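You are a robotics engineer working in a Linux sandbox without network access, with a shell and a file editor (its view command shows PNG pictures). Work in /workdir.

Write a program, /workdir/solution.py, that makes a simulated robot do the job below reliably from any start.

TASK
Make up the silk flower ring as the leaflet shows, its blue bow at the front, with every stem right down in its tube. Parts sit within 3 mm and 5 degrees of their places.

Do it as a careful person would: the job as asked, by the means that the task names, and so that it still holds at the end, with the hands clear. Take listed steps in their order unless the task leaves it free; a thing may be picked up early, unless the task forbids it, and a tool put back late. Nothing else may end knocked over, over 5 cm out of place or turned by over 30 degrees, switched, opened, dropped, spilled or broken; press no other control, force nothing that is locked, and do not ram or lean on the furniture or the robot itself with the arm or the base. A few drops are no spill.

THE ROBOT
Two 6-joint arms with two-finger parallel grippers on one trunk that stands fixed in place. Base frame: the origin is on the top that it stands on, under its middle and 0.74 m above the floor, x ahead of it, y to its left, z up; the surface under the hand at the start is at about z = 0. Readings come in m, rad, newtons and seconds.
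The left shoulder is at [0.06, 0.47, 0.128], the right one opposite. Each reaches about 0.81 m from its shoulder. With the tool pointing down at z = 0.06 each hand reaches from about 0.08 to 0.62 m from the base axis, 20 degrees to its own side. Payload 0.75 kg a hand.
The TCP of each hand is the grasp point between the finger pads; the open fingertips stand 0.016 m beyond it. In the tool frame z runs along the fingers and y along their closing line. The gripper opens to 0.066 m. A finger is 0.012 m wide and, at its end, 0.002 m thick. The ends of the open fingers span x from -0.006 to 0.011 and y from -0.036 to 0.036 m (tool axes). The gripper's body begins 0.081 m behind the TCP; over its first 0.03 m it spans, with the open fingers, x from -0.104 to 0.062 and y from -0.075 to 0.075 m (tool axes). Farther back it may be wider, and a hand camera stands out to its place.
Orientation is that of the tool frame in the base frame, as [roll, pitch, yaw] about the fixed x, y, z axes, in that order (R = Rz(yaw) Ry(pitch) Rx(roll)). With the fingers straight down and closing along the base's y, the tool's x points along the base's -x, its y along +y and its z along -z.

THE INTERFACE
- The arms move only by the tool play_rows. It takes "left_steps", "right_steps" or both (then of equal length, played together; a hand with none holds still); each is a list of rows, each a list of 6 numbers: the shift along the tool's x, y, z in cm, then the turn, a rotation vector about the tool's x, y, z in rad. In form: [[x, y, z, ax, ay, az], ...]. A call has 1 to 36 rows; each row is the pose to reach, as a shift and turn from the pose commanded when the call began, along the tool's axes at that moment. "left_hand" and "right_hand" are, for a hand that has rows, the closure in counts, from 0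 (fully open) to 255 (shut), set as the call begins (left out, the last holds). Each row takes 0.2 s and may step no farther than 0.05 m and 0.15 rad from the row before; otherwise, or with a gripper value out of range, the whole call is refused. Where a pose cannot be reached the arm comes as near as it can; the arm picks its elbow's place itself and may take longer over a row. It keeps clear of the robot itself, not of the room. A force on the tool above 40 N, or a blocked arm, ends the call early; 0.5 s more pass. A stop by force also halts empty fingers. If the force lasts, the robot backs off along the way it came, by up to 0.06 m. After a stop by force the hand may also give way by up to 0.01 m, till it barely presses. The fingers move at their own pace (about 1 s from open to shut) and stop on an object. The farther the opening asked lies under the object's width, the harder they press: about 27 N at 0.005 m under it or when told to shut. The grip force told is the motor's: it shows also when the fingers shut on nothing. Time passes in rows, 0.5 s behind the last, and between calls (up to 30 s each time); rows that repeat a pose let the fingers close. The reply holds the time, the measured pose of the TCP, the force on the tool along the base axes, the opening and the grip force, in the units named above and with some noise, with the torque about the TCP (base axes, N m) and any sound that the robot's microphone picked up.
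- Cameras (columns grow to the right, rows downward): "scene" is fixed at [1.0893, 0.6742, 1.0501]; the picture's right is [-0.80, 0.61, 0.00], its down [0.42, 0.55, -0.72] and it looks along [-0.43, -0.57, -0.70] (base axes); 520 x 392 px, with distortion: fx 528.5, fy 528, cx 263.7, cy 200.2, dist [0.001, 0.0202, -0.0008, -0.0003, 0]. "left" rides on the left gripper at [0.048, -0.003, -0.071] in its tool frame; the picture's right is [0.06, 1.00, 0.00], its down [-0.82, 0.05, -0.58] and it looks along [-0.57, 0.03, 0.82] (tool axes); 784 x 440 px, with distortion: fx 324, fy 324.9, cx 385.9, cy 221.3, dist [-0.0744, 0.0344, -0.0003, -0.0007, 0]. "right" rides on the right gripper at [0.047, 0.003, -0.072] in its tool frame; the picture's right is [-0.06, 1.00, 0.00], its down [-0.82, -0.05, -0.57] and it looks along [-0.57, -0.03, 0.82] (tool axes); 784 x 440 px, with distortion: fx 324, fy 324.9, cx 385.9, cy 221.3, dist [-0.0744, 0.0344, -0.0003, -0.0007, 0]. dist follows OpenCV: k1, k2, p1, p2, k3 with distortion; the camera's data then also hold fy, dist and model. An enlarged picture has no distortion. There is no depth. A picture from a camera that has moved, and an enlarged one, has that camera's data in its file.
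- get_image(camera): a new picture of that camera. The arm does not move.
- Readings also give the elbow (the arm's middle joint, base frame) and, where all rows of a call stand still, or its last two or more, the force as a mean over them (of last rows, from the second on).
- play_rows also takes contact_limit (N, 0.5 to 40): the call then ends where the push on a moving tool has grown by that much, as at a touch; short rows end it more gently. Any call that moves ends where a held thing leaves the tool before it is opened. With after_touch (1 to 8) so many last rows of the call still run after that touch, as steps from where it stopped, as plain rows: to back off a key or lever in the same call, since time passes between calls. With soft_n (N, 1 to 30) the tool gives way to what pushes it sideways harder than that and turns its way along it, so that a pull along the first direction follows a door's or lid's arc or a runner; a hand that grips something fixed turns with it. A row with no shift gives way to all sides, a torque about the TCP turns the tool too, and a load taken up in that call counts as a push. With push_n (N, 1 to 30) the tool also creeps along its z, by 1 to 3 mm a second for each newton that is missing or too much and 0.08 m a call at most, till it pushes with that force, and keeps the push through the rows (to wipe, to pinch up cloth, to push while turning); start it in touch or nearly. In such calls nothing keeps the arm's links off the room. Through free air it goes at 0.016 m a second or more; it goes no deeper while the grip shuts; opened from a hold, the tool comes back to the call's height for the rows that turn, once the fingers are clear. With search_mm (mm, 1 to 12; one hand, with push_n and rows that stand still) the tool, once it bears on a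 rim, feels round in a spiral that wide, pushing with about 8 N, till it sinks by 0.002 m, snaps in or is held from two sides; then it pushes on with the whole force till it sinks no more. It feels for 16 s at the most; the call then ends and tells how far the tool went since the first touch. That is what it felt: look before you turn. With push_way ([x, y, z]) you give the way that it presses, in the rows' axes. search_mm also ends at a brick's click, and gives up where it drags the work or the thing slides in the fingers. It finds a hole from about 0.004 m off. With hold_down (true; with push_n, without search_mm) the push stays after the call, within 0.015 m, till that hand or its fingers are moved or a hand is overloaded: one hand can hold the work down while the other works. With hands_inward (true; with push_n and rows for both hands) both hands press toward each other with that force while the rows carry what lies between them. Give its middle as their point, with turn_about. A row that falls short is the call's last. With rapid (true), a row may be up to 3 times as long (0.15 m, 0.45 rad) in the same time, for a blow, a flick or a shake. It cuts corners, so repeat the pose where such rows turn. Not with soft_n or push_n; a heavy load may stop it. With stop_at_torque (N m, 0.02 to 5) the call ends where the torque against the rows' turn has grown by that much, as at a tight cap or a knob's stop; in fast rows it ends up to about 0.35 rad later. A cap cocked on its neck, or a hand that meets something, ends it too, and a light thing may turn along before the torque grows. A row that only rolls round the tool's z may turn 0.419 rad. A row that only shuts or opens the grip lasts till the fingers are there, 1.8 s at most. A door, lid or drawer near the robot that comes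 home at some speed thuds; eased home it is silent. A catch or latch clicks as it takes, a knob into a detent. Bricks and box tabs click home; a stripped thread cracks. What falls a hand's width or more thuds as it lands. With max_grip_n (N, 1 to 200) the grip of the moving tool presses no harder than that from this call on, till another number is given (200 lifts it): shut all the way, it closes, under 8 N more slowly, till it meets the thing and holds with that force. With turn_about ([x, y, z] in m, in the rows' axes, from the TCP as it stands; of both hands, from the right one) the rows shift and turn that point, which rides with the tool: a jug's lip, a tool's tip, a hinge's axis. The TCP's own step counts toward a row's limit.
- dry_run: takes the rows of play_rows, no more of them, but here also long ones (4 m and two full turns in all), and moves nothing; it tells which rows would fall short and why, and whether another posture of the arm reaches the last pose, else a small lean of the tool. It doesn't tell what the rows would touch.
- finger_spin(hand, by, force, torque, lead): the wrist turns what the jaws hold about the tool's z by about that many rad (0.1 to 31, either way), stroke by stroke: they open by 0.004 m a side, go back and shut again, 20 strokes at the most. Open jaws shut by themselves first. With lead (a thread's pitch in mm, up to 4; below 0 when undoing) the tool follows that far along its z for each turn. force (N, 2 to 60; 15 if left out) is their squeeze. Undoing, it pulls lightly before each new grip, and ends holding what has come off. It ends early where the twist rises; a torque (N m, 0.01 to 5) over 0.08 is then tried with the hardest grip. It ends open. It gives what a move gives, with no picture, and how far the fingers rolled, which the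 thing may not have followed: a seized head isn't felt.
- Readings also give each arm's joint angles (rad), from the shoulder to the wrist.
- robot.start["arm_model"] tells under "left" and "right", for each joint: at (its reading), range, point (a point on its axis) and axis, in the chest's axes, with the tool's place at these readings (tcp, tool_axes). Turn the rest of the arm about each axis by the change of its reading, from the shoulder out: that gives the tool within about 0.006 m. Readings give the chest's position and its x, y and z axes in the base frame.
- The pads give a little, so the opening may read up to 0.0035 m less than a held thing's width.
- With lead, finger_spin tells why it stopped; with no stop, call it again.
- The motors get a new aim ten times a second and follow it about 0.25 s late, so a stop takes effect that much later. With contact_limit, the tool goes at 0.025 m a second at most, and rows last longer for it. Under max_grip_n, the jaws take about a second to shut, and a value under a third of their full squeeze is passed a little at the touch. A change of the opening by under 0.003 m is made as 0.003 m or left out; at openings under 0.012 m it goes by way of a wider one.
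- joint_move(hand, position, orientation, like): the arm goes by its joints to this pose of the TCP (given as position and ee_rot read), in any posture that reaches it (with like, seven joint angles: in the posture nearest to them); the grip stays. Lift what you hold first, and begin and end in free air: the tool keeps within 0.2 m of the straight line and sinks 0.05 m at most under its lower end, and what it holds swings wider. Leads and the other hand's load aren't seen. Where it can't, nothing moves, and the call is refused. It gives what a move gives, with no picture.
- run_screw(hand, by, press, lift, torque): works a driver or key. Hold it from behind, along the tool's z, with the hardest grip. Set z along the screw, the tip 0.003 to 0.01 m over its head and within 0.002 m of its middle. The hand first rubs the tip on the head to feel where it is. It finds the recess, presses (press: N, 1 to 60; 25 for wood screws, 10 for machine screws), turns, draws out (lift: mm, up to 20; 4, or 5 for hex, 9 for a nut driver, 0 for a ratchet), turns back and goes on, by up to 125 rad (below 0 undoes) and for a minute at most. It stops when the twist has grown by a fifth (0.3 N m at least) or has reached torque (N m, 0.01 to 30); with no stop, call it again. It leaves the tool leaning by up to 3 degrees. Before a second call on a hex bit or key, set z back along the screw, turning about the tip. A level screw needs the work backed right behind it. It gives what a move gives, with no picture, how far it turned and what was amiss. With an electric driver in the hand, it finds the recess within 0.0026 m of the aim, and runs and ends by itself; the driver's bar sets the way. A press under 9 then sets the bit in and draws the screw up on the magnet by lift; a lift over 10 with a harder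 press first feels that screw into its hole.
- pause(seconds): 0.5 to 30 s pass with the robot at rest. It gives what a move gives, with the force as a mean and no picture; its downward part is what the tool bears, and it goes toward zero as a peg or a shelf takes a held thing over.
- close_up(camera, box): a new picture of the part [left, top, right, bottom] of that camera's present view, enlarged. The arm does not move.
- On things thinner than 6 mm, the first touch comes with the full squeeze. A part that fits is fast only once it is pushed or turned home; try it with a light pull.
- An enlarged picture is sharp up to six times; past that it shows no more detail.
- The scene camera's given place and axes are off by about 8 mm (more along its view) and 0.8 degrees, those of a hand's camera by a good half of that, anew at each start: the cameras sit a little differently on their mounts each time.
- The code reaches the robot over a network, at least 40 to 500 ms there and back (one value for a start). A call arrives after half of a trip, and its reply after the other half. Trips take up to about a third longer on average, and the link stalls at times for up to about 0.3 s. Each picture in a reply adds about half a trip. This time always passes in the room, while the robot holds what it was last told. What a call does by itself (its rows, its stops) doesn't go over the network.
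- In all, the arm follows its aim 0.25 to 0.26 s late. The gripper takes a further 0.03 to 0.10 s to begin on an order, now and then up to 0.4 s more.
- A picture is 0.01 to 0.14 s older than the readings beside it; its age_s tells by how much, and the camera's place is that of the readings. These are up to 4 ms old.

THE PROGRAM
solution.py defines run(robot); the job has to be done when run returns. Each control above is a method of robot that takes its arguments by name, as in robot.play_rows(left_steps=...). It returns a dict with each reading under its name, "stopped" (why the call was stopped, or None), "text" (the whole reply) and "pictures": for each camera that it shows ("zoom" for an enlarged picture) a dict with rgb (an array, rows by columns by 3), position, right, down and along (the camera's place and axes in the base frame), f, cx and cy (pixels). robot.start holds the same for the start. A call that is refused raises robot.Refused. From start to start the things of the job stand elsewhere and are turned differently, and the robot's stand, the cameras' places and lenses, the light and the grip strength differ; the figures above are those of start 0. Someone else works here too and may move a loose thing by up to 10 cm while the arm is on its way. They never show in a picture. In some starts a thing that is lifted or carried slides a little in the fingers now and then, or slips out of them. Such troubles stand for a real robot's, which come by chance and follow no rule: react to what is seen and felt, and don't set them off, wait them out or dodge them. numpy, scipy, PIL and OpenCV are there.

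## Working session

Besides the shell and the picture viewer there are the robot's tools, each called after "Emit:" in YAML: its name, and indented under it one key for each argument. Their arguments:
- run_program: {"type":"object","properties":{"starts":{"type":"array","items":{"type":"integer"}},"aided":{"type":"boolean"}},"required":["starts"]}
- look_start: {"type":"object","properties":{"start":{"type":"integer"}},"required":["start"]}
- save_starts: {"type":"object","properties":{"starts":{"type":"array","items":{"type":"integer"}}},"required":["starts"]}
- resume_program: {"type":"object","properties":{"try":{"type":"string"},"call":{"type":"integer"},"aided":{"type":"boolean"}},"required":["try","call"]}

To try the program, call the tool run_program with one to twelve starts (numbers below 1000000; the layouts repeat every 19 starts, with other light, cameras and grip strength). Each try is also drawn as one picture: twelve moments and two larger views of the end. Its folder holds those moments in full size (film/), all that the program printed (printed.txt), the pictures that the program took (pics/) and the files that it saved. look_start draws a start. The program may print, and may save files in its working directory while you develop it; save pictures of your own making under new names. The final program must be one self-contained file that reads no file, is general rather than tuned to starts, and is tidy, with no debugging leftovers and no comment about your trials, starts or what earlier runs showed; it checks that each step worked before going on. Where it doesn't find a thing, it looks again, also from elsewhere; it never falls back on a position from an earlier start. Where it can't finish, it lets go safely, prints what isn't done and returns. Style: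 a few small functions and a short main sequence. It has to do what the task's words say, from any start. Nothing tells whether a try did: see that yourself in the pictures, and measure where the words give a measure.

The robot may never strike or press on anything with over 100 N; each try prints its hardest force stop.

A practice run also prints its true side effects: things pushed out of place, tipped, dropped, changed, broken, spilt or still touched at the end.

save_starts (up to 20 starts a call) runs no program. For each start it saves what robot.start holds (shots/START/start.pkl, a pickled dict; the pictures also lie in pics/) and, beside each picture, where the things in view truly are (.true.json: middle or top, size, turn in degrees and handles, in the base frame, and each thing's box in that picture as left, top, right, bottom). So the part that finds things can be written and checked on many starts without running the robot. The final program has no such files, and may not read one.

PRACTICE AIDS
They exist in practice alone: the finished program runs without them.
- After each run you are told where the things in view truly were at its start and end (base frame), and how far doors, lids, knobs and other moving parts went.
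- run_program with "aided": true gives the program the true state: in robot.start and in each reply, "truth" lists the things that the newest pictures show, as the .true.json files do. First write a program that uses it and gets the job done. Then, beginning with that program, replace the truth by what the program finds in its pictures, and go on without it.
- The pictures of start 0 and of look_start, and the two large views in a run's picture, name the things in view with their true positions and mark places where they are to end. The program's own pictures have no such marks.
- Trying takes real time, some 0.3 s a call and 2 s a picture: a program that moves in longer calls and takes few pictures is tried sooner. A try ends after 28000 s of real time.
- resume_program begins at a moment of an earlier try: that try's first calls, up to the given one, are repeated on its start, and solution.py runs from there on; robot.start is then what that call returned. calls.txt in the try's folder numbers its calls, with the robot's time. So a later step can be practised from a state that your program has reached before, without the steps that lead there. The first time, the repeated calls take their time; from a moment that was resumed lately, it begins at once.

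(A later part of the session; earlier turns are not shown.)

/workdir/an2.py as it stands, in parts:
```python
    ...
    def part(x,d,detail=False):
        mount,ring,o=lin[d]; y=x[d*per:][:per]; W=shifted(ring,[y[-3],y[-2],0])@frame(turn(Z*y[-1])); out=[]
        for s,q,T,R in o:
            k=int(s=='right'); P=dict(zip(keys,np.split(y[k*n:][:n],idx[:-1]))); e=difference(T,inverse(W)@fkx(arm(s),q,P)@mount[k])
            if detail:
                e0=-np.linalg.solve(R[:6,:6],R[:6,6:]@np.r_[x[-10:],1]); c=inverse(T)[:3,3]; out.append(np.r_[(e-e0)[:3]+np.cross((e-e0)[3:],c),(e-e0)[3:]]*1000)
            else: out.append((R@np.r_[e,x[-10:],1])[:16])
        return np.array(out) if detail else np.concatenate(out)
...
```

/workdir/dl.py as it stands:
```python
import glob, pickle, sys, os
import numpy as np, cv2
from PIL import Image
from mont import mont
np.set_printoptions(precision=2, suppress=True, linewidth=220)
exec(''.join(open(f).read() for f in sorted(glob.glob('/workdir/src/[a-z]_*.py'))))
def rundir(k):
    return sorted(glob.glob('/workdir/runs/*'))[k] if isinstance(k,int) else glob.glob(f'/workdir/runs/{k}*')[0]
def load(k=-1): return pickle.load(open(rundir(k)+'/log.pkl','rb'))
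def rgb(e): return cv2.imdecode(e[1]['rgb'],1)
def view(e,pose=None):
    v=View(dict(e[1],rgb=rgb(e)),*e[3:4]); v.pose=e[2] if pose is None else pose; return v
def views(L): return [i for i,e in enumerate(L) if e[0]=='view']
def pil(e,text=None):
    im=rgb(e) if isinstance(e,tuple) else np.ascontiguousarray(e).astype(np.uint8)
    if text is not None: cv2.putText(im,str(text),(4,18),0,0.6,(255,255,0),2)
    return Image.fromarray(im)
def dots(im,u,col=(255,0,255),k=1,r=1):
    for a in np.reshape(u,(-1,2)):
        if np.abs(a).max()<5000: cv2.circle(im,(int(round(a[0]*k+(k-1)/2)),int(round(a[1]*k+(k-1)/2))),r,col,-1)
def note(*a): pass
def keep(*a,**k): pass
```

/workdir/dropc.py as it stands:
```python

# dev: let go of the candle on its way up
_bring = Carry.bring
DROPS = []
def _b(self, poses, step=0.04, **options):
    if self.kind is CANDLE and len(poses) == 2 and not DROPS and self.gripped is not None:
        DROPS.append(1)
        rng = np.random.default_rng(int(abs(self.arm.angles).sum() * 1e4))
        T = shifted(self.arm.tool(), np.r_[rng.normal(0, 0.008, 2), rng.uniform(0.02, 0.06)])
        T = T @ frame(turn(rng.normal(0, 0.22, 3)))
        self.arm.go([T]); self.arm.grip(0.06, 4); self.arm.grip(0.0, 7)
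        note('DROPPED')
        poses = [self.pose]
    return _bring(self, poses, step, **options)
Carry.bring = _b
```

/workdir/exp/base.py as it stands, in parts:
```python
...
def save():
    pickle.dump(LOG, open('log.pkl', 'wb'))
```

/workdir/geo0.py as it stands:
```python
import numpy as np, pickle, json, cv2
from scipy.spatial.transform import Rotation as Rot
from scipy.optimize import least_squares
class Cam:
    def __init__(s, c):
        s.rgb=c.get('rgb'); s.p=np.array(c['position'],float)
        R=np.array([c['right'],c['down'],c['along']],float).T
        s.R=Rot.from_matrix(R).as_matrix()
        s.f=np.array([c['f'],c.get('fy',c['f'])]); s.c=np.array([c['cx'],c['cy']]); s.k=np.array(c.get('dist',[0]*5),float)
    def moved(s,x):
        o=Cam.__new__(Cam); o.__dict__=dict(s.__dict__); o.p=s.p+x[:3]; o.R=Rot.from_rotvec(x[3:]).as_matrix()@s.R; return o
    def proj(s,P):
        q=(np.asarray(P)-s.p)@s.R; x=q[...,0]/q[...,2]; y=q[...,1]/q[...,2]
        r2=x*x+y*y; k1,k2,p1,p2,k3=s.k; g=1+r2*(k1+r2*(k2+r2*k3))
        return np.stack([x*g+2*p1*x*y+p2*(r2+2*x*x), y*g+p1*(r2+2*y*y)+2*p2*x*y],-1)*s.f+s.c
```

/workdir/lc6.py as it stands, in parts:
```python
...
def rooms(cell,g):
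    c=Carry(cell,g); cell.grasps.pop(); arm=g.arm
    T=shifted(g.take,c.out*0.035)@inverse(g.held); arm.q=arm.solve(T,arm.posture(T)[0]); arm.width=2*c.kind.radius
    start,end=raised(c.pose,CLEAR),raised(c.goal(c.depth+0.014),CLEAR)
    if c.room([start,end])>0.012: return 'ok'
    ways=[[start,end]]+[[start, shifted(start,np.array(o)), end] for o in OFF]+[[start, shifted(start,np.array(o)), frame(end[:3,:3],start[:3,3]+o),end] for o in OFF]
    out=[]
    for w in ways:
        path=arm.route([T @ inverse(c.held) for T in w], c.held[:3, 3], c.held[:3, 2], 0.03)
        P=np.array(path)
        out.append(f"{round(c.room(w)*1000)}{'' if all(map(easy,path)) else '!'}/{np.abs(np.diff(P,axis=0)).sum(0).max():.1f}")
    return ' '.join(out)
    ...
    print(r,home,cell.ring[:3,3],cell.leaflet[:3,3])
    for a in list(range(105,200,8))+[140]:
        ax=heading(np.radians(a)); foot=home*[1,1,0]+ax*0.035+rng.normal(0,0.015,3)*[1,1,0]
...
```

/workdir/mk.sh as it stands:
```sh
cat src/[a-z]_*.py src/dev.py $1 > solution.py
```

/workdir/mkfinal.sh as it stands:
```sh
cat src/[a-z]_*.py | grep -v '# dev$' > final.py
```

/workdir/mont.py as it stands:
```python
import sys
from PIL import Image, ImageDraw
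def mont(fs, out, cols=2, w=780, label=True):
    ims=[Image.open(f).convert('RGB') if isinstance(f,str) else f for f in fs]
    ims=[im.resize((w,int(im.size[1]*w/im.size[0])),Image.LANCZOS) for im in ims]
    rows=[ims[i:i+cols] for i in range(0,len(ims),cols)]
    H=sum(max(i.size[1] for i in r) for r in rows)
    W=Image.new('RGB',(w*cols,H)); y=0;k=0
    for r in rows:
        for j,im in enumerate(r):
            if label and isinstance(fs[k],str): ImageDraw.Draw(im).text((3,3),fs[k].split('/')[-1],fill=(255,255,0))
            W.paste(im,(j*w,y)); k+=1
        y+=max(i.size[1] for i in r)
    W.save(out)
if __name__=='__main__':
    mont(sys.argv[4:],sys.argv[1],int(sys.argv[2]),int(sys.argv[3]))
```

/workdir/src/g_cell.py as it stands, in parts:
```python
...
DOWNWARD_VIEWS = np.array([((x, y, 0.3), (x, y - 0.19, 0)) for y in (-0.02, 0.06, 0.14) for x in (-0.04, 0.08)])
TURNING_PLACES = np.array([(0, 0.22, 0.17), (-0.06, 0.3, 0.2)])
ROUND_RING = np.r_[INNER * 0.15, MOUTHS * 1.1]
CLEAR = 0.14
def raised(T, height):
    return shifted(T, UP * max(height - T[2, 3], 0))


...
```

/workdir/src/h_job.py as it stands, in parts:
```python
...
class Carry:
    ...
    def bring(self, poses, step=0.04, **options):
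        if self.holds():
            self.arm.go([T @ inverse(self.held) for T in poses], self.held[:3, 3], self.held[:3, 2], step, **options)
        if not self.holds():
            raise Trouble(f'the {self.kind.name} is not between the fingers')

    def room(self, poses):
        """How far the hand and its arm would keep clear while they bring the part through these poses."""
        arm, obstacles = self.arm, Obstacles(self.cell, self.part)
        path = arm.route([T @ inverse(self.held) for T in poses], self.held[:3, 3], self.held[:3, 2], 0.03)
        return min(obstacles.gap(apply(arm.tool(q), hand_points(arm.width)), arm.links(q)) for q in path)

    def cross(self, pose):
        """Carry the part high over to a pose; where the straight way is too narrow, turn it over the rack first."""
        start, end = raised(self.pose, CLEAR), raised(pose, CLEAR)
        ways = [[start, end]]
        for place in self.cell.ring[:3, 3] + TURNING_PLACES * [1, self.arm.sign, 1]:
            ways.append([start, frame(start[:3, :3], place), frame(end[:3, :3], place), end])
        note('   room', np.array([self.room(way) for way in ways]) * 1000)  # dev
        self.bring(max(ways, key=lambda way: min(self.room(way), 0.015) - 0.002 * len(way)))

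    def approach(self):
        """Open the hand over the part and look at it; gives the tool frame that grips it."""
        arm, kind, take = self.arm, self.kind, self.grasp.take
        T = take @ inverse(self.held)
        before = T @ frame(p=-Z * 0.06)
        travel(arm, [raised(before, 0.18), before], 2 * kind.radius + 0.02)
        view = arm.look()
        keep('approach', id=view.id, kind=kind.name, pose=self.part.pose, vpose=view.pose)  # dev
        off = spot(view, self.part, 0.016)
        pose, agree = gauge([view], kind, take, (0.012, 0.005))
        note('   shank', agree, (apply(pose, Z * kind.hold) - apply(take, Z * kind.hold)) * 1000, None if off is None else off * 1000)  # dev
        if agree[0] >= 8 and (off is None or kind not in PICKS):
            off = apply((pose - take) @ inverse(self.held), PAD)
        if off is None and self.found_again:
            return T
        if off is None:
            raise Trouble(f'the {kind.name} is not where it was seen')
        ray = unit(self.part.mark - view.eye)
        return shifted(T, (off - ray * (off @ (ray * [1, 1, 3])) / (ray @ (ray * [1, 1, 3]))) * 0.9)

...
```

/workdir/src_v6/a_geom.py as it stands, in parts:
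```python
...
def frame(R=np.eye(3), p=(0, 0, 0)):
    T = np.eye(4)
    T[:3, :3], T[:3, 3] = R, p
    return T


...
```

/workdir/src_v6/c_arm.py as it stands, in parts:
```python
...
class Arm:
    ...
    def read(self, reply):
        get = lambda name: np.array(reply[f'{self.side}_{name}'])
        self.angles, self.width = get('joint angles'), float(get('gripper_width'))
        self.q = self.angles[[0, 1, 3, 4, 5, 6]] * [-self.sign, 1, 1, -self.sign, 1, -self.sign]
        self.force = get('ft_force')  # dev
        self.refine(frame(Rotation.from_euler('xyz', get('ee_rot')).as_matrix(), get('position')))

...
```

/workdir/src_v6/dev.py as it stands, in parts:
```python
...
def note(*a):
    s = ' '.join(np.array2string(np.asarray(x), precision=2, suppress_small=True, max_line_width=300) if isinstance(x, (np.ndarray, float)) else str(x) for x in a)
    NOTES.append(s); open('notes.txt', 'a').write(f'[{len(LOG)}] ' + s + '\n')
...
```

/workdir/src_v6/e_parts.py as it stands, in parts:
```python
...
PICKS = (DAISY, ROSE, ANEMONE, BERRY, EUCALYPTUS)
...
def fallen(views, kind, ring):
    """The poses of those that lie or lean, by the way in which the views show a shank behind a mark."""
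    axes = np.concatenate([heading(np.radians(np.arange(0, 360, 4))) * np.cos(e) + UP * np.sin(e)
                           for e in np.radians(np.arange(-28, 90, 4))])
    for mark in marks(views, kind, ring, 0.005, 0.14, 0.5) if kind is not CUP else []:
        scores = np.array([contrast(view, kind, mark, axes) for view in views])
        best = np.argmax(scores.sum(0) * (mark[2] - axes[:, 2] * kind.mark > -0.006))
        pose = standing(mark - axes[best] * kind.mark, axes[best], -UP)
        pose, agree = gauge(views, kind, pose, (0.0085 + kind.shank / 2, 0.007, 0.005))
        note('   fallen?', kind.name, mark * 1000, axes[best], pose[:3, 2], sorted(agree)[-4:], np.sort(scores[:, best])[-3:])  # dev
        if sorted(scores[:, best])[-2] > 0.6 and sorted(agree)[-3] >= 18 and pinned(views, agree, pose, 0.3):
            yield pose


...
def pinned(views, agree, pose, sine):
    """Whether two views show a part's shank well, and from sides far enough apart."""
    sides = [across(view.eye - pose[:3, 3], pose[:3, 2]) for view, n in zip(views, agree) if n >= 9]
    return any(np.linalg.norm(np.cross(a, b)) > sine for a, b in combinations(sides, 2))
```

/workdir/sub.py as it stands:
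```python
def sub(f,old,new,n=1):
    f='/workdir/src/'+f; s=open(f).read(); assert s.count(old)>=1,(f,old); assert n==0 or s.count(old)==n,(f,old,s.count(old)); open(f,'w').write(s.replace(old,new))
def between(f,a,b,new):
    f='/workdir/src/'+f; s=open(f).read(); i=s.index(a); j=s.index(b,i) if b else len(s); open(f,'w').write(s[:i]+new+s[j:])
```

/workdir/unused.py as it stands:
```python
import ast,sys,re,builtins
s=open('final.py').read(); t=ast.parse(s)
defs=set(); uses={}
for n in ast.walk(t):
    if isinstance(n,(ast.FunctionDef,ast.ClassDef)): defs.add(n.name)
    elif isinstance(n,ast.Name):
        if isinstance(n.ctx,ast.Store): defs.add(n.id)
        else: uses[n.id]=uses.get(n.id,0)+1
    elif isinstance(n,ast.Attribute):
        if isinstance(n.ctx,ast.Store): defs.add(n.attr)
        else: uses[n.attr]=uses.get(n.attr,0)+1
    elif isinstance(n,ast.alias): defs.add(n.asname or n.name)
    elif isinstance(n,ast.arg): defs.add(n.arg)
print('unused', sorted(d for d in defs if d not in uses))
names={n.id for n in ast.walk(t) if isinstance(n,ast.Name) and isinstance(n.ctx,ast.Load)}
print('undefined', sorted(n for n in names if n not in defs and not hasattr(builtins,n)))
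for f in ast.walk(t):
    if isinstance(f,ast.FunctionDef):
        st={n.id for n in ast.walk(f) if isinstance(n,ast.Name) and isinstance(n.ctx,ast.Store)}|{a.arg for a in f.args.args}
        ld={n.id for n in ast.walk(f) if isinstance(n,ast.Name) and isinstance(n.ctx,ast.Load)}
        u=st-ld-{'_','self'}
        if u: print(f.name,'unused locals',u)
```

```bash
cd /workdir && python3 - <<'E'
s=open('lc6.py').read()
a=s.index("    ways=[[start,end]]+"); b=s.index("    out=[]")
s=s[:a]+"    ways=[[start,end]]+[[raised(start,h),raised(end,h),end] for h in (0.2,0.25,0.3,0.34)]+[[raised(start,h),frame(end[:3,:3],raised(start,h)[:3,3]),end] for h in (0.25,0.3)]\n"+s[b:]
s=s.replace("list(range(105,200,8))","list(range(105,178,8))")
open('lc6.py','w').write(s)
E
(python3 lc6.py 021_start30003 > o1.txt &  python3 lc6.py 020_start30015 > o2.txt; wait); cat o1.txt o2.txt
```

```text
021_start30003 [0.36 0.13 0.01] [ 0.42 -0.06  0.  ] [ 0.2  -0.09  0.13]
105 [333. 251.  31.] leg 17.0 (45, 17, 'ok')
113 [275. 279.  21.] leg 22.3 (45, 17, 'ok')
121 [290. 255.  21.] leg 24.5 (45, 17, 'ok')
129 [271. 248.  21.] leg 32.8 (45, 17, 'ok')
137 [261. 208.  21.] leg 29.5 (45, 17, '-55/3.5 -26/4.1 5/4.5 8/4.7 8/4.9 -2/4.5 8/4.7')
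145 [253. 214.  21.] leg 22.9 (45, 17, '-40/3.6 -11/4.2 13/4.5 27/4.7 24/4.9 16/4.6 27/4.8')
153 [246. 176.  21.] leg 32.2 (45, 17, '-41/3.4 -15/4.1 -2/4.4 -7/4.6 -8/4.8 -2/4.5 -7/4.7')
161 [240. 177.  21.] leg 28.6 (45, 17, '-42/2.8 -19/3.4 -2/3.8 -6/4.0 -6/4.2 -2/3.8 -6/4.0')
169 [217. 166.  21.] leg 17.9 (90, None, 'ok')
177 impossible
140 [229. 184.  21.] leg 33.1 (45, 17, '-56/3.5 -32/4.1 -1/4.4 -1/4.6 -4/4.8 1/4.6 -1/4.7')
020_start30015 [0.34 0.17 0.01] [ 0.47 -0.05  0.  ] [ 0.19 -0.06  0.13]
105 [312. 296.  31.] leg 18.3 (50, 17, 'ok')
113 [255. 325.  21.] leg 24.4 (50, 17, 'ok')
121 [270. 301.  21.] leg 26.9 (50, 17, 'ok')
129 [251. 293.  21.] leg 37.0 (50, 17, 'ok')
137 [241. 254.  21.] leg 35.5 (50, 17, '-20/2.4 -3/3.1 14/3.8 18/3.7 18!/3.8 19/3.1 18/3.3')
145 [232. 259.  21.] leg 29.8 (45, 17, '-24/3.1 -6/3.6 17/3.9 38/4.0 36/4.2 42/3.9 38/4.0')
153 [226. 222.  21.] leg 24.0 (45, 17, '-38/2.3 -17/2.8 3/3.1 8/3.3 7/3.5 10/3.1 8/3.3')
161 [220. 223.  21.] leg 21.4 (50, 17, '-31/1.6 -11/2.2 6/2.9 6/2.8 6/2.9 6/2.2 6/2.4')
169 [197. 211.  21.] leg 29.3 (45, 17, '-47/1.7 -27/2.5 3/2.6 -1/2.7 -4/2.8 3/2.4 -1/2.7')
177 impossible
140 [254. 262.  21.] leg 35.4 (50, 17, '-14/2.4 4/3.1 24/3.8 30/3.7 30!/3.8 30/3.1 30/3.3')
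```

```bash
cd /workdir && python3 - <<'E'
from sub import *
between('h_job.py','    def cross(self, pose):','    def approach(self):','''    def cross(self, pose):
        """Carry the part over the others to above a pose, higher up where the hand would come near the leaflet."""
        ways = [[raised(self.pose, CLEAR), raised(pose, CLEAR)]]
        if self.part.lies:
            ways += [[raised(T, height) for T in ways[0]] + ways[0][1:] for height in (0.25, 0.3)]
            note('   room', np.array([self.room(way) for way in ways]) * 1000)  # dev
            ways.sort(key=lambda way: -min(self.room(way), 0.015))
        self.bring(ways[0])

''')
sub('g_cell.py','''TURNING_PLACES = np.array([(0, 0.22, 0.17), (-0.06, 0.3, 0.2)])
''','')
E
grep -h 'fallen?' runs/0*/notes.txt | wc -l; for f in runs/0{1[4-9],2}*/notes.txt; do grep -H 'fallen?' $f | python3 -c "
import sys,re
for l in sys.stdin:
    m=re.findall(r'\[([^\]]*)\]',l)
    try:
        ag=[int(x) for x in m[-2].split(',')]; c=[float(x) for x in m[-1].split()]
    except Exception as e: continue
    if ag[-3]>=14 and c[-2]>0.5 or ag[-2]>=22: print(l[5:19],l.split('fallen?')[1].split('[')[0],m[1],ag,c)
"; done
```

```text
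578
021_start30001  candle  347.03  -7.    22.86 [25, 25, 25, 25] [0.68, 0.69, 0.76]
021_start30002  candle  301.1  234.75  29.7  [25, 25, 25, 25] [1.0, 1.0, 1.0]
021_start30003  candle  228.39 185.03  24.11 [25, 25, 25, 25] [0.58, 0.65, 0.82]
021_start30003  candle  230.79 185.75  24.53 [25, 25, 25, 25] [1.0, 1.0, 1.0]
021_start30003  candle  439.99 -84.76  99.25 [7, 14, 16, 21] [0.64, 0.65, 0.75]
021_start30003  candle  231.84 183.94  23.61 [14, 15, 25, 25] [1.0, 1.0, 1.0]
021_start30003  candle  230.76 183.19  21.7  [10, 14, 25, 25] [0.99, 1.0, 1.0]
021_start30003  candle  230.72 183.09  21.89 [12, 18, 25, 25] [0.99, 1.0, 1.0]
021_start30005  candle  467.13 227.93  30.09 [10, 14, 16, 17] [0.65, 0.65, 0.82]
021_start30005  candle  375.26 303.4   28.5  [6, 16, 21, 24] [0.7, 0.71, 0.71]
021_start30005  candle   474.58 -436.69   29.93 [10, 18, 19, 19] [0.5, 0.52, 0.65]
021_start30005  candle   599.24 -261.38  108.48 [7, 10, 25, 25] [0.57, 0.61, 0.62]
021_start30005  candle  465.61 306.05  29.9  [10, 15, 16, 19] [0.47, 0.72, 0.72]
021_start30005  candle  422.28 284.89  29.17 [25, 25, 25, 25] [1.0, 1.0, 1.0]
021_start30009  candle   401.77 -431.22   31.53 [11, 18, 19, 22] [0.65, 0.65, 0.66]
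021_start30009  candle   482.84 -269.35   28.96 [13, 14, 17, 19] [0.59, 0.62, 0.77]
021_start30009  candle   401.78 -430.55   29.42 [13, 15, 15, 24] [0.52, 0.59, 0.61]
021_start30009  candle  534.9  -33.22  99.62 [14, 15, 18, 24] [0.88, 0.88, 0.91]
021_start30009  candle   482.21 -271.28   32.09 [14, 19, 21, 22] [0.73, 0.75, 0.89]
021_start30009  candle  534.82 -33.28  99.64 [11, 18, 20, 25] [0.66, 0.69, 0.84]
021_start30009  candle   482.61 -269.9    29.84 [15, 15, 18, 20] [0.62, 0.74, 0.76]
021_start30009  candle   482.61 -269.9    29.84 [15, 16, 16, 19] [0.62, 0.74, 0.76]
021_start30009  candle   392.81 -275.62   31.38 [19, 19, 24, 24] [0.32, 0.32, 0.33]
021_start30009  candle  534.78 -33.05  99.32 [8, 14, 14, 16] [0.62, 0.76, 0.77]
021_start30009  candle  534.87 -33.24  99.54 [13, 15, 19, 20] [0.64, 0.69, 0.71]
021_start30009  candle  534.87 -33.16  99.49 [16, 19, 24, 24] [0.64, 0.69, 0.71]
021_start30009  candle   392.75 -276.41   31.33 [21, 22, 22, 22] [0.29, 0.3, 0.31]
021_start30009  candle   482.57 -269.78   29.58 [15, 15, 18, 19] [0.64, 0.7, 0.83]
```

```bash
cd /workdir && grep -l 'DROPPED' runs/0*/notes.txt; cat > lc7.py <<'E'
import dl
from dl import *
def nt(*a):
    if a[0].strip()=='fallen?' and (a[6][-2]>0.5 and a[5][-2]>=17): print(' '.join(np.array2string(np.asarray(x), precision=2) if isinstance(x,np.ndarray) else str(x) for x in a))
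dl.note=nt
for r in sorted(glob.glob('runs/016_start*/log.pkl')):
    L=pickle.load(open(r,'rb'))
    for S in [e[1] for e in L if e[0]=='survey'][:-1]:
        vs=[view(L[i],p) for i,p in zip(S['ids'],S['poses'])]
        print(r[5:19],len(vs),flush=True)
        for k in PICKS:
            for mark in [p for p in fallen(vs,k,S['ring'])]: pass
E
python3 lc7.py 2>&1 | awk '{ if ($1=="fallen?") { print } else print }' | grep -v ' 0.9[5-9]\] \[.*\] \[.*\] \[.*\]$' | cut -c1-170 | head -80
```

```text
runs/021_start30001/notes.txt
runs/021_start30002/notes.txt
runs/021_start30003/notes.txt
runs/021_start30005/notes.txt
runs/021_start30008/notes.txt
runs/021_start30009/notes.txt
Still running in the background as job /tmp/bash_jobs.1000/501e06734e21 (pid 7822).
```

```bash
cat /tmp/bash_jobs.1000/501e06734e21/stdout | head -90; cat /tmp/bash_jobs.1000/501e06734e21/stderr | tail -5
```

```text
runs/021_start30001/notes.txt
runs/021_start30002/notes.txt
runs/021_start30003/notes.txt
runs/021_start30005/notes.txt
runs/021_start30008/notes.txt
runs/021_start30009/notes.txt
016_start10001 13
016_start10001 13
016_start10002 13
   fallen? daisy [ 477.32 -443.57   29.81] [ 0.96 -0.27 -0.07] [ 0.97 -0.23  0.11] [20, 21, 21, 22] [0.75 0.76 0.88]
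   fallen? rose [534.21 157.32  87.96] [0.02 0.03 1.  ] [0.05 0.01 1.  ] [15, 15, 17, 17] [0.62 0.62 0.75]
   fallen? rose [ 399.62 -419.73   28.56] [-0.96  0.27 -0.07] [-0.97  0.22 -0.09] [25, 25, 25, 25] [1. 1. 1.]
016_start10002 23
   fallen? daisy [ 477.12 -443.5    30.36] [ 0.96 -0.27 -0.07] [ 0.97 -0.22  0.11] [21, 21, 21, 21] [0.75 0.84 0.88]
   fallen? rose [533.94 158.33  88.13] [0.03 0.02 1.  ] [0.05 0.02 1.  ] [15, 17, 17, 17] [0.62 0.75 0.75]
   fallen? rose [ 399.66 -420.98   28.4 ] [-0.97  0.21 -0.14] [-0.97  0.22 -0.11] [25, 25, 25, 25] [1. 1. 1.]
016_start10002 13
   fallen? daisy [ 476.83 -443.73   31.13] [ 0.96 -0.28  0.  ] [ 0.98 -0.21  0.07] [19, 20, 20, 21] [0.75 0.75 0.75]
   fallen? rose [ 399.54 -420.5    30.31] [-0.98  0.21 -0.07] [-0.98  0.21 -0.07] [25, 25, 25, 25] [1. 1. 1.]
016_start10002 23
   fallen? daisy [ 477.16 -443.59   30.44] [ 0.96 -0.27 -0.07] [ 0.97 -0.22  0.1 ] [21, 21, 21, 21] [0.8  0.83 0.88]
   fallen? rose [ 399.73 -421.33   29.02] [-0.98  0.21 -0.07] [-0.97  0.22 -0.08] [25, 25, 25, 25] [1. 1. 1.]
016_start10002 13
   fallen? rose [ 399.51 -420.19   29.27] [-0.96  0.27 -0.07] [-0.97  0.22 -0.11] [24, 25, 25, 25] [1. 1. 1.]
016_start10002 23
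   fallen? rose [ 399.7  -421.04   28.67] [-0.98  0.21 -0.07] [-0.97  0.22 -0.09] [25, 25, 25, 25] [1. 1. 1.]
016_start10002 13
   fallen? rose [ 399.49 -420.14   28.99] [-0.96  0.27 -0.07] [-0.97  0.22 -0.09] [25, 25, 25, 25] [1. 1. 1.]
016_start10002 23
   fallen? daisy [ 477.31 -443.25   29.39] [ 0.96 -0.27 -0.07] [ 0.97 -0.22  0.11] [21, 21, 21, 22] [0.77 0.81 0.88]
   fallen? rose [ 399.58 -420.66   28.95] [-0.98  0.21 -0.07] [-0.97  0.22 -0.09] [25, 25, 25, 25] [1. 1. 1.]
   fallen? eucalyptus sprig [ 384.06 -450.36   86.09] [-0.72 -0.26  0.64] [-0.58 -0.17  0.8 ] [10, 15, 18, 20] [0.5  0.65 0.66]
016_start10002 13
   fallen? rose [ 399.52 -420.26   29.17] [-0.98  0.21 -0.07] [-0.97  0.21 -0.08] [24, 25, 25, 25] [1. 1. 1.]
016_start10002 23
   fallen? daisy [ 477.26 -443.38   29.75] [ 0.96 -0.27 -0.07] [ 0.97 -0.22  0.1 ] [21, 21, 21, 21] [0.79 0.88 0.88]
   fallen? rose [ 399.6  -420.72   29.09] [-0.98  0.21 -0.07] [-0.97  0.22 -0.08] [25, 25, 25, 25] [1. 1. 1.]
   fallen? eucalyptus sprig [354.77 318.66  87.97] [-0.01  0.03  1.  ] [-0.05 -0.02  1.  ] [11, 15, 17, 17] [0.58 0.62 0.67]
016_start10002 13
   fallen? rose [ 399.41 -420.2    29.5 ] [-0.96  0.27 -0.07] [-0.97  0.22 -0.11] [25, 25, 25, 25] [1. 1. 1.]
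016_start10002 23
   fallen? rose [ 399.59 -421.21   28.62] [-0.98  0.21 -0.07] [-0.97  0.22 -0.09] [25, 25, 25, 25] [1. 1. 1.]
016_start10002 13
   fallen? rose [ 399.65 -420.28   29.52] [-0.96  0.27 -0.07] [-0.97  0.22 -0.09] [25, 25, 25, 25] [1. 1. 1.]
016_start10003 13
   fallen? rose [393.19 -52.93  41.15] [-0.62  0.79  0.  ] [-0.64  0.77  0.02] [23, 23, 24, 25] [0.88 1.   1.  ]
016_start10003 23
   fallen? rose [393.22 -52.61  41.87] [-0.62  0.79  0.  ] [-0.65  0.76  0.03] [23, 23, 25, 25] [0.89 0.97 1.  ]
016_start10003 13
016_start10003 23
   fallen? berry sprig [158.88 379.08  22.42] [0.85 0.53 0.07] [0.86 0.49 0.16] [0, 2, 21, 23] [0.12 0.95 1.  ]
   fallen? eucalyptus sprig [372.77 321.65  87.17] [-0.03  0.    1.  ] [-0.05  0.01  1.  ] [11, 14, 17, 17] [0.53 0.55 0.75]
016_start10003 33
   fallen? berry sprig [158.88 379.03  22.19] [0.81 0.59 0.  ] [0.85 0.51 0.11] [0, 2, 21, 23] [0.25 0.88 1.  ]
   fallen? eucalyptus sprig [372.71 321.6   87.42] [-0.02  0.03  1.  ] [-0.06  0.    1.  ] [11, 13, 17, 17] [0.52 0.63 0.72]
016_start10003 13
   fallen? berry sprig [ 404.43 -172.33   18.33] [-0.96  0.28  0.  ] [-0.95  0.31 -0.  ] [20, 25, 25, 25] [1. 1. 1.]
016_start10003 23
   fallen? berry sprig [ 404.34 -172.32   18.29] [-0.96  0.28  0.  ] [-0.95  0.31 -0.01] [25, 25, 25, 25] [1. 1. 1.]
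   fallen? berry sprig [158.13 378.72  21.26] [0.85 0.53 0.  ] [0.85 0.53 0.06] [7, 10, 23, 25] [0.42 1.   1.  ]
   fallen? eucalyptus sprig [373.02 321.63  87.17] [-0.03 -0.02  1.  ] [-0.04 -0.    1.  ] [11, 13, 17, 18] [0.54 0.56 0.75]
016_start10003 33
   fallen? berry sprig [ 404.25 -172.33   18.39] [-0.96  0.28  0.  ] [-0.95  0.31 -0.01] [25, 25, 25, 25] [1. 1. 1.]
   fallen? berry sprig [157.6  378.59  20.7 ] [0.81 0.59 0.  ] [0.85 0.52 0.07] [7, 7, 24, 25] [0.49 0.88 0.92]
   fallen? eucalyptus sprig [372.9  321.58  87.43] [-0.03 -0.02  1.  ] [-0.05 -0.    1.  ] [12, 13, 17, 17] [0.54 0.56 0.75]
016_start10003 13
016_start10003 23
   fallen? berry sprig [157.42 378.78  21.17] [0.81 0.59 0.  ] [0.84 0.54 0.03] [9, 10, 24, 25] [0.5  0.92 1.  ]
016_start10003 33
   fallen? berry sprig [157.83 378.71  21.08] [0.81 0.59 0.  ] [0.84 0.54 0.03] [9, 9, 23, 25] [0.5  0.88 1.  ]
016_start10003 13
016_start10003 23
   fallen? daisy [575.86 -61.58  99.36] [-0.01 -0.37  0.93] [-0.05 -0.37  0.93] [6, 19, 20, 22] [0.6  0.62 0.85]
   fallen? berry sprig [158.1  378.98  21.23] [0.85 0.53 0.  ] [0.84 0.54 0.03] [9, 11, 23, 25] [0.5 1.  1. ]
016_start10003 33
   fallen? berry sprig [157.57 378.84  20.67] [0.81 0.59 0.  ] [0.84 0.55 0.02] [9, 11, 23, 25] [0.5  0.88 1.  ]
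016_start10003 13
016_start10003 23
   fallen? berry sprig [157.78 378.89  20.84] [0.81 0.59 0.  ] [0.84 0.54 0.01] [9, 11, 24, 25] [0.5  0.92 1.  ]
016_start10003 33
   fallen? berry sprig [157.15 378.75  20.27] [0.85 0.53 0.  ] [0.84 0.54 0.01] [10, 11, 24, 25] [0.5 1.  1. ]
016_start10003 13
016_start10003 23
   fallen? berry sprig [157.67 379.2   20.7 ] [0.81 0.59 0.  ] [0.84 0.54 0.02] [9, 9, 22, 25] [0.5  0.94 1.  ]
016_start10003 33
   fallen? berry sprig [157.14 379.11  20.41] [0.81 0.59 0.  ] [0.84 0.54 0.01] [9, 9, 22, 25] [0.5  0.96 1.  ]
```

```bash
cd /workdir && python3 - <<'E'
from sub import *
sub('e_parts.py','''if sorted(scores[:, best])[-2] > 0.6 and sorted(agree)[-3] >= 18 and pinned(views, agree, pose, 0.3):''','''if sorted(scores[:, best])[-2] + sorted(agree)[-2] / 25 > 1.62 and pinned(views, agree, pose, 0.3):''')
E
sh mk.sh dropc.py; python3 -c "import ast;ast.parse(open('solution.py').read())"
```

```text
(no output)
```

Emit:
run_program:
  starts: [30003,30010,30011]
  aided: true

```text
start 30003: the program ran to its end; ended at 1281 s after 628 calls; force stops 0; side effects: none; picture: runs/022_start30003/film.png
truly, at the start (base frame, m): flower ring base middle [0.441, -0.057, 0.027], turned 90.0 degrees; silk daisy pick middle [0.464, -0.337, 0.05], turned 87.0 degrees; silk rose pick middle [0.56, 0.16, 0.054], turned 97.0 degrees; silk anemone pick middle [0.447, 0.3, 0.052], turned 97.0 degrees; silk rose pick middle [0.457, -0.414, 0.054], turned 87.0 degrees; silk daisy pick middle [0.378, -0.255, 0.05], turned 87.0 degrees; silk rose pick middle [0.457, 0.226, 0.054], turned 97.0 degrees; silk anemone pick middle [0.552, -0.338, 0.052], turned 87.0 degrees; silk rose pick middle [0.374, -0.333, 0.054],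 turned 87.0 degrees; eucalyptus sprig middle [0.467, 0.145, 0.054], turned 97.0 degrees; berry sprig middle [0.551, -0.417, 0.055], turned 87.0 degrees; eucalyptus sprig middle [0.367, -0.409, 0.054], turned 87.0 degrees; berry sprig middle [0.54, 0.314, 0.055], turned 97.0 degrees; eucalyptus sprig middle [0.357, 0.289, 0.054], turned 97.0 degrees; berry sprig middle [0.468, -0.259, 0.055], turned 87.0 degrees; eucalyptus sprig middle [0.546, 0.235, 0.054], turned 97.0 degrees
truly, at the end (base frame, m): flower ring base middle [0.441, -0.057, 0.027], turned 90.0 degrees; silk daisy pick middle [0.367, -0.056, 0.061], turned 153.0 degrees; silk rose pick middle [0.491, -0.007, 0.065], turned 96.0 degrees; silk anemone pick middle [0.44, 0.015, 0.063], turned 116.0 degrees; silk rose pick middle [0.49, -0.109, 0.065], turned 119.0 degrees; silk daisy pick middle [0.512, -0.057, 0.061], turned 81.0 degrees; silk rose pick middle [0.389, -0.006, 0.065], turned 74.0 degrees; silk anemone pick middle [0.439, -0.13, 0.063], turned 85.0 degrees; silk rose pick middle [0.387, -0.108, 0.065], turned 97.0 degrees; eucalyptus sprig middle [0.486, 0.054, 0.064], turned 81.0 degrees; berry sprig middle [0.327, -0.103, 0.065], turned -170.0 degrees; eucalyptus sprig middle [0.55, -0.104, 0.064], turned 98.0 degrees; berry sprig middle [0.551, -0.012, 0.065], turned 113.0 degrees; eucalyptus sprig middle [0.328, -0.01, 0.064], turned 30.0 degrees; berry sprig middle [0.484, -0.169, 0.065], turned 76.0 degrees; eucalyptus sprig middle [0.392, -0.168, 0.064], turned -28.0 degrees
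Looking again: the candle is not between the fingers
The flower ring is made up.

start 30010: the program ran to its end; ended at 957 s after 563 calls; force stops 0; side effects: none; picture: runs/022_start30010/film.png
truly, at the start (base frame, m): flower ring base middle [0.5, -0.05, 0.027], turned 82.0 degrees; silk daisy pick middle [0.47, -0.356, 0.05], turned 96.0 degrees; silk rose pick middle [0.554, 0.17, 0.054], turned 89.0 degrees; silk anemone pick middle [0.462, 0.325, 0.052], turned 89.0 degrees; silk rose pick middle [0.475, -0.432, 0.054], turned 96.0 degrees; silk daisy pick middle [0.372, -0.287, 0.05], turned 96.0 degrees; silk rose pick middle [0.462, 0.25, 0.054], turned 89.0 degrees; silk anemone pick middle [0.557, -0.342, 0.052], turned 96.0 degrees; silk rose pick middle [0.381, -0.365, 0.054], turned 96.0 degrees; eucalyptus sprig middle [0.46, 0.169, 0.054], turned 89.0 degrees; berry sprig middle [0.569, -0.421, 0.055], turned 96.0 degrees; eucalyptus sprig middle [0.386, -0.442, 0.054], turned 96.0 degrees; berry sprig middle [0.556, 0.326, 0.055], turned 89.0 degrees; eucalyptus sprig middle [0.372, 0.326, 0.054], turned 89.0 degrees; berry sprig middle [0.462, -0.278, 0.055], turned 96.0 degrees; eucalyptus sprig middle [0.551, 0.246, 0.054], turned 89.0 degrees
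truly, at the end (base frame, m): flower ring base middle [0.5, -0.05, 0.027], turned 82.0 degrees; silk daisy pick middle [0.426, -0.039, 0.061], turned 159.0 degrees; silk rose pick middle [0.556, -0.007, 0.065], turned 107.0 degrees; silk anemone pick middle [0.506, 0.023, 0.063], turned 110.0 degrees; silk rose pick middle [0.542, -0.108, 0.065], turned 128.0 degrees; silk daisy pick middle [0.569, -0.06, 0.061], turned 121.0 degrees; silk rose pick middle [0.454, 0.008, 0.065], turned 84.0 degrees; silk anemone pick middle [0.488, -0.123, 0.063], turned 76.0 degrees; silk rose pick middle [0.438, -0.095, 0.065], turned 139.0 degrees; eucalyptus sprig middle [0.558, 0.054, 0.064], turned 102.0 degrees; berry sprig middle [0.527, -0.167, 0.065], turned 116.0 degrees; eucalyptus sprig middle [0.6, -0.111, 0.064], turned 161.0 degrees; berry sprig middle [0.614, -0.02, 0.065], turned 122.0 degrees; eucalyptus sprig middle [0.394, 0.012, 0.064], turned 49.0 degrees; berry sprig middle [0.38, -0.08, 0.065], turned 136.0 degrees; eucalyptus sprig middle [0.436, -0.153, 0.064], turned -21.0 degrees
Looking again: the candle is not between the fingers
The flower ring is made up.

start 30011: the program ran to its end; ended at 986 s after 582 calls; force stops 0; side effects: none; picture: runs/022_start30011/film.png
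truly, at the start (base frame, m): flower ring base middle [0.457, -0.05, 0.027], turned 102.0 degrees; silk daisy pick middle [0.469, -0.361, 0.05], turned 92.0 degrees; silk rose pick middle [0.553, 0.167, 0.054], turned 92.0 degrees; silk anemone pick middle [0.454, 0.318, 0.052], turned 92.0 degrees; silk rose pick middle [0.469, -0.438, 0.054], turned 92.0 degrees; silk daisy pick middle [0.377, -0.286, 0.05], turned 92.0 degrees; silk rose pick middle [0.458, 0.243, 0.054], turned 92.0 degrees; silk anemone pick middle [0.558, -0.354, 0.052], turned 92.0 degrees; silk rose pick middle [0.38, -0.364, 0.054], turned 92.0 degrees; eucalyptus sprig middle [0.459, 0.162, 0.054], turned 92.0 degrees; berry sprig middle [0.563, -0.433, 0.055], turned 92.0 degrees; eucalyptus sprig middle [0.379, -0.441, 0.054], turned 92.0 degrees; berry sprig middle [0.548, 0.323, 0.055], turned 92.0 degrees; eucalyptus sprig middle [0.364, 0.315, 0.054], turned 92.0 degrees; berry sprig middle [0.467, -0.283, 0.055], turned 92.0 degrees; eucalyptus sprig middle [0.546, 0.243, 0.054], turned 92.0 degrees
truly, at the end (base frame, m): flower ring base middle [0.457, -0.05, 0.027], turned 102.0 degrees; silk daisy pick middle [0.526, -0.035, 0.061], turned 137.0 degrees; silk rose pick middle [0.495, 0.011, 0.065], turned 91.0 degrees; silk anemone pick middle [0.439, 0.02, 0.063], turned 125.0 degrees; silk rose pick middle [0.516, -0.09, 0.065], turned 144.0 degrees; silk daisy pick middle [0.384, -0.065, 0.061], turned 160.0 degrees; silk rose pick middle [0.394, -0.01, 0.065], turned 67.0 degrees; silk anemone pick middle [0.47, -0.123, 0.063], turned 90.0 degrees; silk rose pick middle [0.415, -0.111, 0.065], turned 120.0 degrees; eucalyptus sprig middle [0.476, 0.067, 0.064],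 turned 102.0 degrees; berry sprig middle [0.522, -0.151, 0.065], turned 112.0 degrees; eucalyptus sprig middle [0.572, -0.073, 0.064], turned 156.0 degrees; berry sprig middle [0.554, 0.017, 0.065], turned 104.0 degrees; eucalyptus sprig middle [0.336, -0.029, 0.064], turned 35.0 degrees; berry sprig middle [0.354, -0.119, 0.065], turned 107.0 degrees; eucalyptus sprig middle [0.432, -0.169, 0.064], turned -22.0 degrees
Looking again: the candle is not between the fingers
The flower ring is made up.
```

```bash
cd /workdir && sh mkfinal.sh && cp final.py solution.py && awk 'length>120' final.py; python3 unused.py; wc -l final.py; for s in 30003 30010 30011; do d=$(ls -d runs/022*$s); n=$(grep -n DROPPED $d/notes.txt | cut -d: -f1); tail -n +$n $d/notes.txt | grep 'JOB\|room\|TROUB\|RETRY\|full\|STOP' | cut -c1-200; echo; done; ls runs/022_start30003 runs/022_start30003/film
```

```text
unused ['_', '__init__']
undefined ['trouble']
1277 final.py
[1044] TROUBLE the candle is not between the fingers
[1121] JOB 17 None candle left 105 23.03 [424.82  82.43  33.22]
[1133]    room [11.07 10.43 10.96]
[1147] JOB 17 17 candle left 45 15.72 [321.35 103.05  30.59]
[1159]    room [41.2  41.32 42.9 ]
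[1188]    full [  2.5   -0.27   4.05  -0.28 -10.73  -6.56] [-0.9  0.3  7.9]

[975] TROUBLE the candle is not between the fingers
[1027] JOB 17 17 candle left 35 2.45 [397.43 145.93   9.45]
[1066]    full [  2.95   0.29   1.29  -0.64 -14.4   -2.1 ] [ 5.2 -4.5  9.2]

[987] TROUBLE the candle is not between the fingers
[1064] JOB 17 17 candle left 45 14.8 [364.28 153.21  31.5 ]
[1076]    room [48.73 48.41 47.47]
[1102]    full [ 0.47  0.27 -0.92  0.12 -3.42  1.79] [ 0.3 -0.3  5.2]

runs/022_start30003:
calls.txt
film
film.png
log.pkl
notes.txt
pics
printed.txt
solution.py

runs/022_start30003/film:
00_0s.png
01_35s.png
02_87s.png
03_131s.png
04_206s.png
05_294s.png
06_453s.png
07_624s.png
08_770s.png
09_901s.png
10_1118s.png
11_1281s.png
```

View /workdir/runs/022_start30003/film.png

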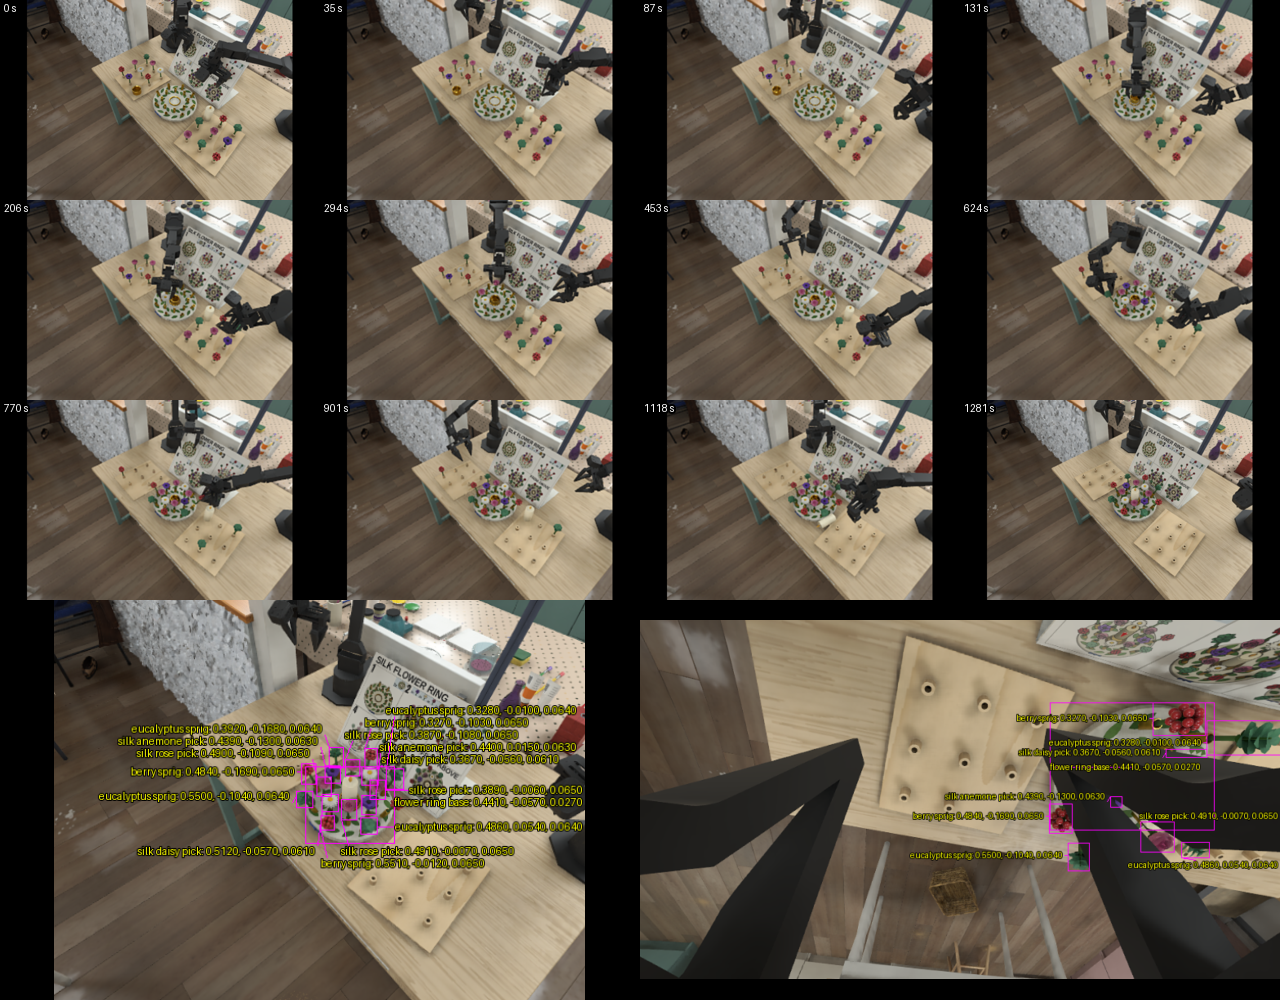

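```bash
cd /workdir && cat fin1.py; python3 - <<'E'
from dl import *
ims=[]
for s in (30003,30010,30011):
    L=load(f'022_start{s}'); ims.append(pil(L[views(L)[-1]],s))
W=Image.new('RGB',(sum(i.width for i in ims),ims[0].height))
x=0
for i in ims: W.paste(i,(x,0)); x+=i.width
W.save('v/m.png')
L=load('021_start30003')
for i in range(950,975):
    if L[i][0]=='call': print(i,L[i][1],L[i][2])
E
```

```text
import pickle,numpy as np,cv2
from geo0 import *
from geo1 import unit
np.set_printoptions(precision=2,suppress=True,linewidth=200)
def model(m,w):
    xa,xb,kb,ka,ko,zt,t,yb=m; P=[];N=[]
    for sg in (1,-1):
        for s in np.linspace(0.002,0.02,8): P.append([xb-kb*s,sg*(w/2+yb*s),zt-s]);N.append([0,-sg,0])
        for s in np.linspace(0.2,0.8,5): P.append([xa+(xb-xa)*s,sg*w/2,zt]);N.append([0,-sg,0])
        for s in np.linspace(0.001,0.02,8): P.append([xa+ka*s,sg*(w/2+t+ko*s),zt-s]);N.append([1,0,0.5])
    return np.array(P),np.array(N,float)
def meas(c,P,N,w,lum):
    u=c.proj(P); n=unit(c.proj(P+N*1e-4)-u)
    tg=np.zeros_like(u)
    for a,b in ((0,8),(8,13),(13,21),(21,29),(29,34),(34,42)): tg[a:b]=unit(u[b-1]-u[a])
    n=unit(n-tg*(n*tg).sum(1)[:,None])
    t=np.arange(-w-3,w+3.01,0.5); xy=(u[:,None]+n[:,None]*t[None,:,None]).astype(np.float32)
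    v=cv2.remap(lum,xy[...,0],xy[...,1],cv2.INTER_LINEAR); g=np.clip(v[:,7:-5]-v[:,5:-7],0,None)*(v[:,1:-11]<70); tt=t[6:-6]
    i=g.argmax(1); r=np.arange(len(i)); j=np.clip(i[:,None]+np.arange(-3,4),0,len(tt)-1); ww=g[r[:,None],j]**3+1e-9
    return u+n*((ww*tt[j]).sum(1)/ww.sum(1))[:,None],n,g[r,i]>6
m=np.array([0.005,-0.005,0.1,0.3,0.45,0.016,0.001,0.0]); S=[]
for s in range(19):
    d=pickle.load(open(f'shots/{s}/start.pkl','rb'))
    for h in ('left','right'):
        c=Cam(d['pictures'][h]); p=np.array(d[h+'_position']); R=Rot.from_euler('xyz',d[h+'_ee_rot']).as_matrix()
        c.p=R.T@(c.p-p); c.R=R.T@c.R; lum=cv2.GaussianBlur(c.rgb.astype(np.float32).mean(2),(0,0),0.6)
        P,N=model(m,0.066); D=cv2.GaussianBlur((lum<65).astype(np.float32),(0,0),3); best=(-99,)
        for dz in np.arange(-0.02,0.021,0.002):
            cc=c.moved(np.r_[c.R[:,2]*dz,0,0,0]); u=cc.proj(P); n=unit(cc.proj(P+N*1e-4)-u); dd=np.arange(-50,51,2)
            f=lambda u:D[np.clip((u[:,1,None,None]+dd[None,:,None]).astype(int),0,439),np.clip((u[:,0,None,None]+dd[None,None,:]).astype(int),0,783)].sum(0)
            sc=f(u-n*5)-f(u+n*5); i,j=np.unravel_index(sc.argmax(),sc.shape)
            if sc[i,j]>best[0]: best=(sc[i,j],cc,u+[dd[j],dd[i]])
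        x=least_squares(lambda x:(c.moved(np.r_[x,0,0,0]).proj(P)-best[2]).ravel(),np.zeros(3)).x
        S.append([c,lum,np.r_[x,0,0,0],h,s])
for w in (8,5,3,3):
    M=[meas(c.moved(x),*model(m,0.066),w,lum) for c,lum,x,h,s in S]
    def res(z):
        P,_=model(z[:8],0.066); r=[]
        for k,((c,*_),(q,n,ok)) in enumerate(zip(S,M)):
            x=z[8+6*k:14+6*k]; e=((c.moved(x).proj(P)-q)*n).sum(1)[ok]/0.3
            r+=[np.sign(e)*np.sqrt(2*np.log1p(e*e/2)),c.R.T@x[:3]/[0.003,0.003,0.007],x[3:]/0.006]
        return np.concatenate(r+[[(z[5]-0.016)/0.0001,(z[6]-0.001)/0.001,z[7]/0.02]])
    z=least_squares(res,np.r_[m,np.concatenate([s[2] for s in S])],x_scale='jac',max_nfev=15).x; m=z[:8]
    for k,s in enumerate(S): s[2]=z[8+6*k:14+6*k]
    print(m*1000)
X=np.array([np.r_[c.R.T@x[:3]*1000,np.degrees(c.R.T@x[3:])] for c,l,x,h,s in S]); print(X.mean(0),X.std(0),np.abs(X).max(0))
print(np.array([np.median(np.abs(((c.moved(x).proj(model(m,0.066)[0])-q)*n).sum(1))) for (c,l,x,h,s),(q,n,ok) in zip(S,M)]))
for hh in ('left','right'): print(np.mean([c.p+x[:3] for c,l,x,h,s in S if h==hh],0)*1000,np.std([c.p+x[:3] for c,l,x,h,s in S if h==hh],0)*1000,np.std([c.p for c,l,x,h,s in S if h==hh],0)*1000,np.std([c.f[0] for c,l,x,h,s in S if h==hh]))
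950 465 play_rows
951 466 close_up
954 467 play_rows
955 468 play_rows
956 469 play_rows
957 470 play_rows
958 471 play_rows
959 472 play_rows
960 473 play_rows
961 474 close_up
964 475 close_up
967 476 close_up
970 477 play_rows
971 478 get_image
974 479 play_rows
```

View /workdir/v/m.png

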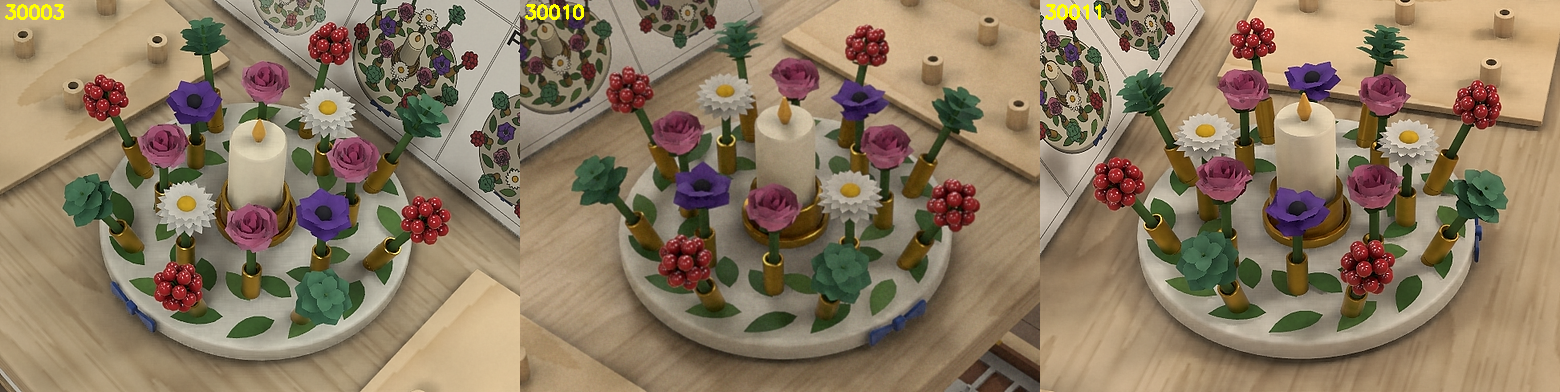

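```bash
cd /workdir && sh mk.sh && sed -n 470,476p runs/021_start30003/calls.txt | cut -c1-150
```

```text
470 941.1 s play_rows
471 943.6 s play_rows
472 947.6 s play_rows
473 951.5 s play_rows
474 951.9 s close_up
475 952.4 s close_up
476 952.9 s close_up
```

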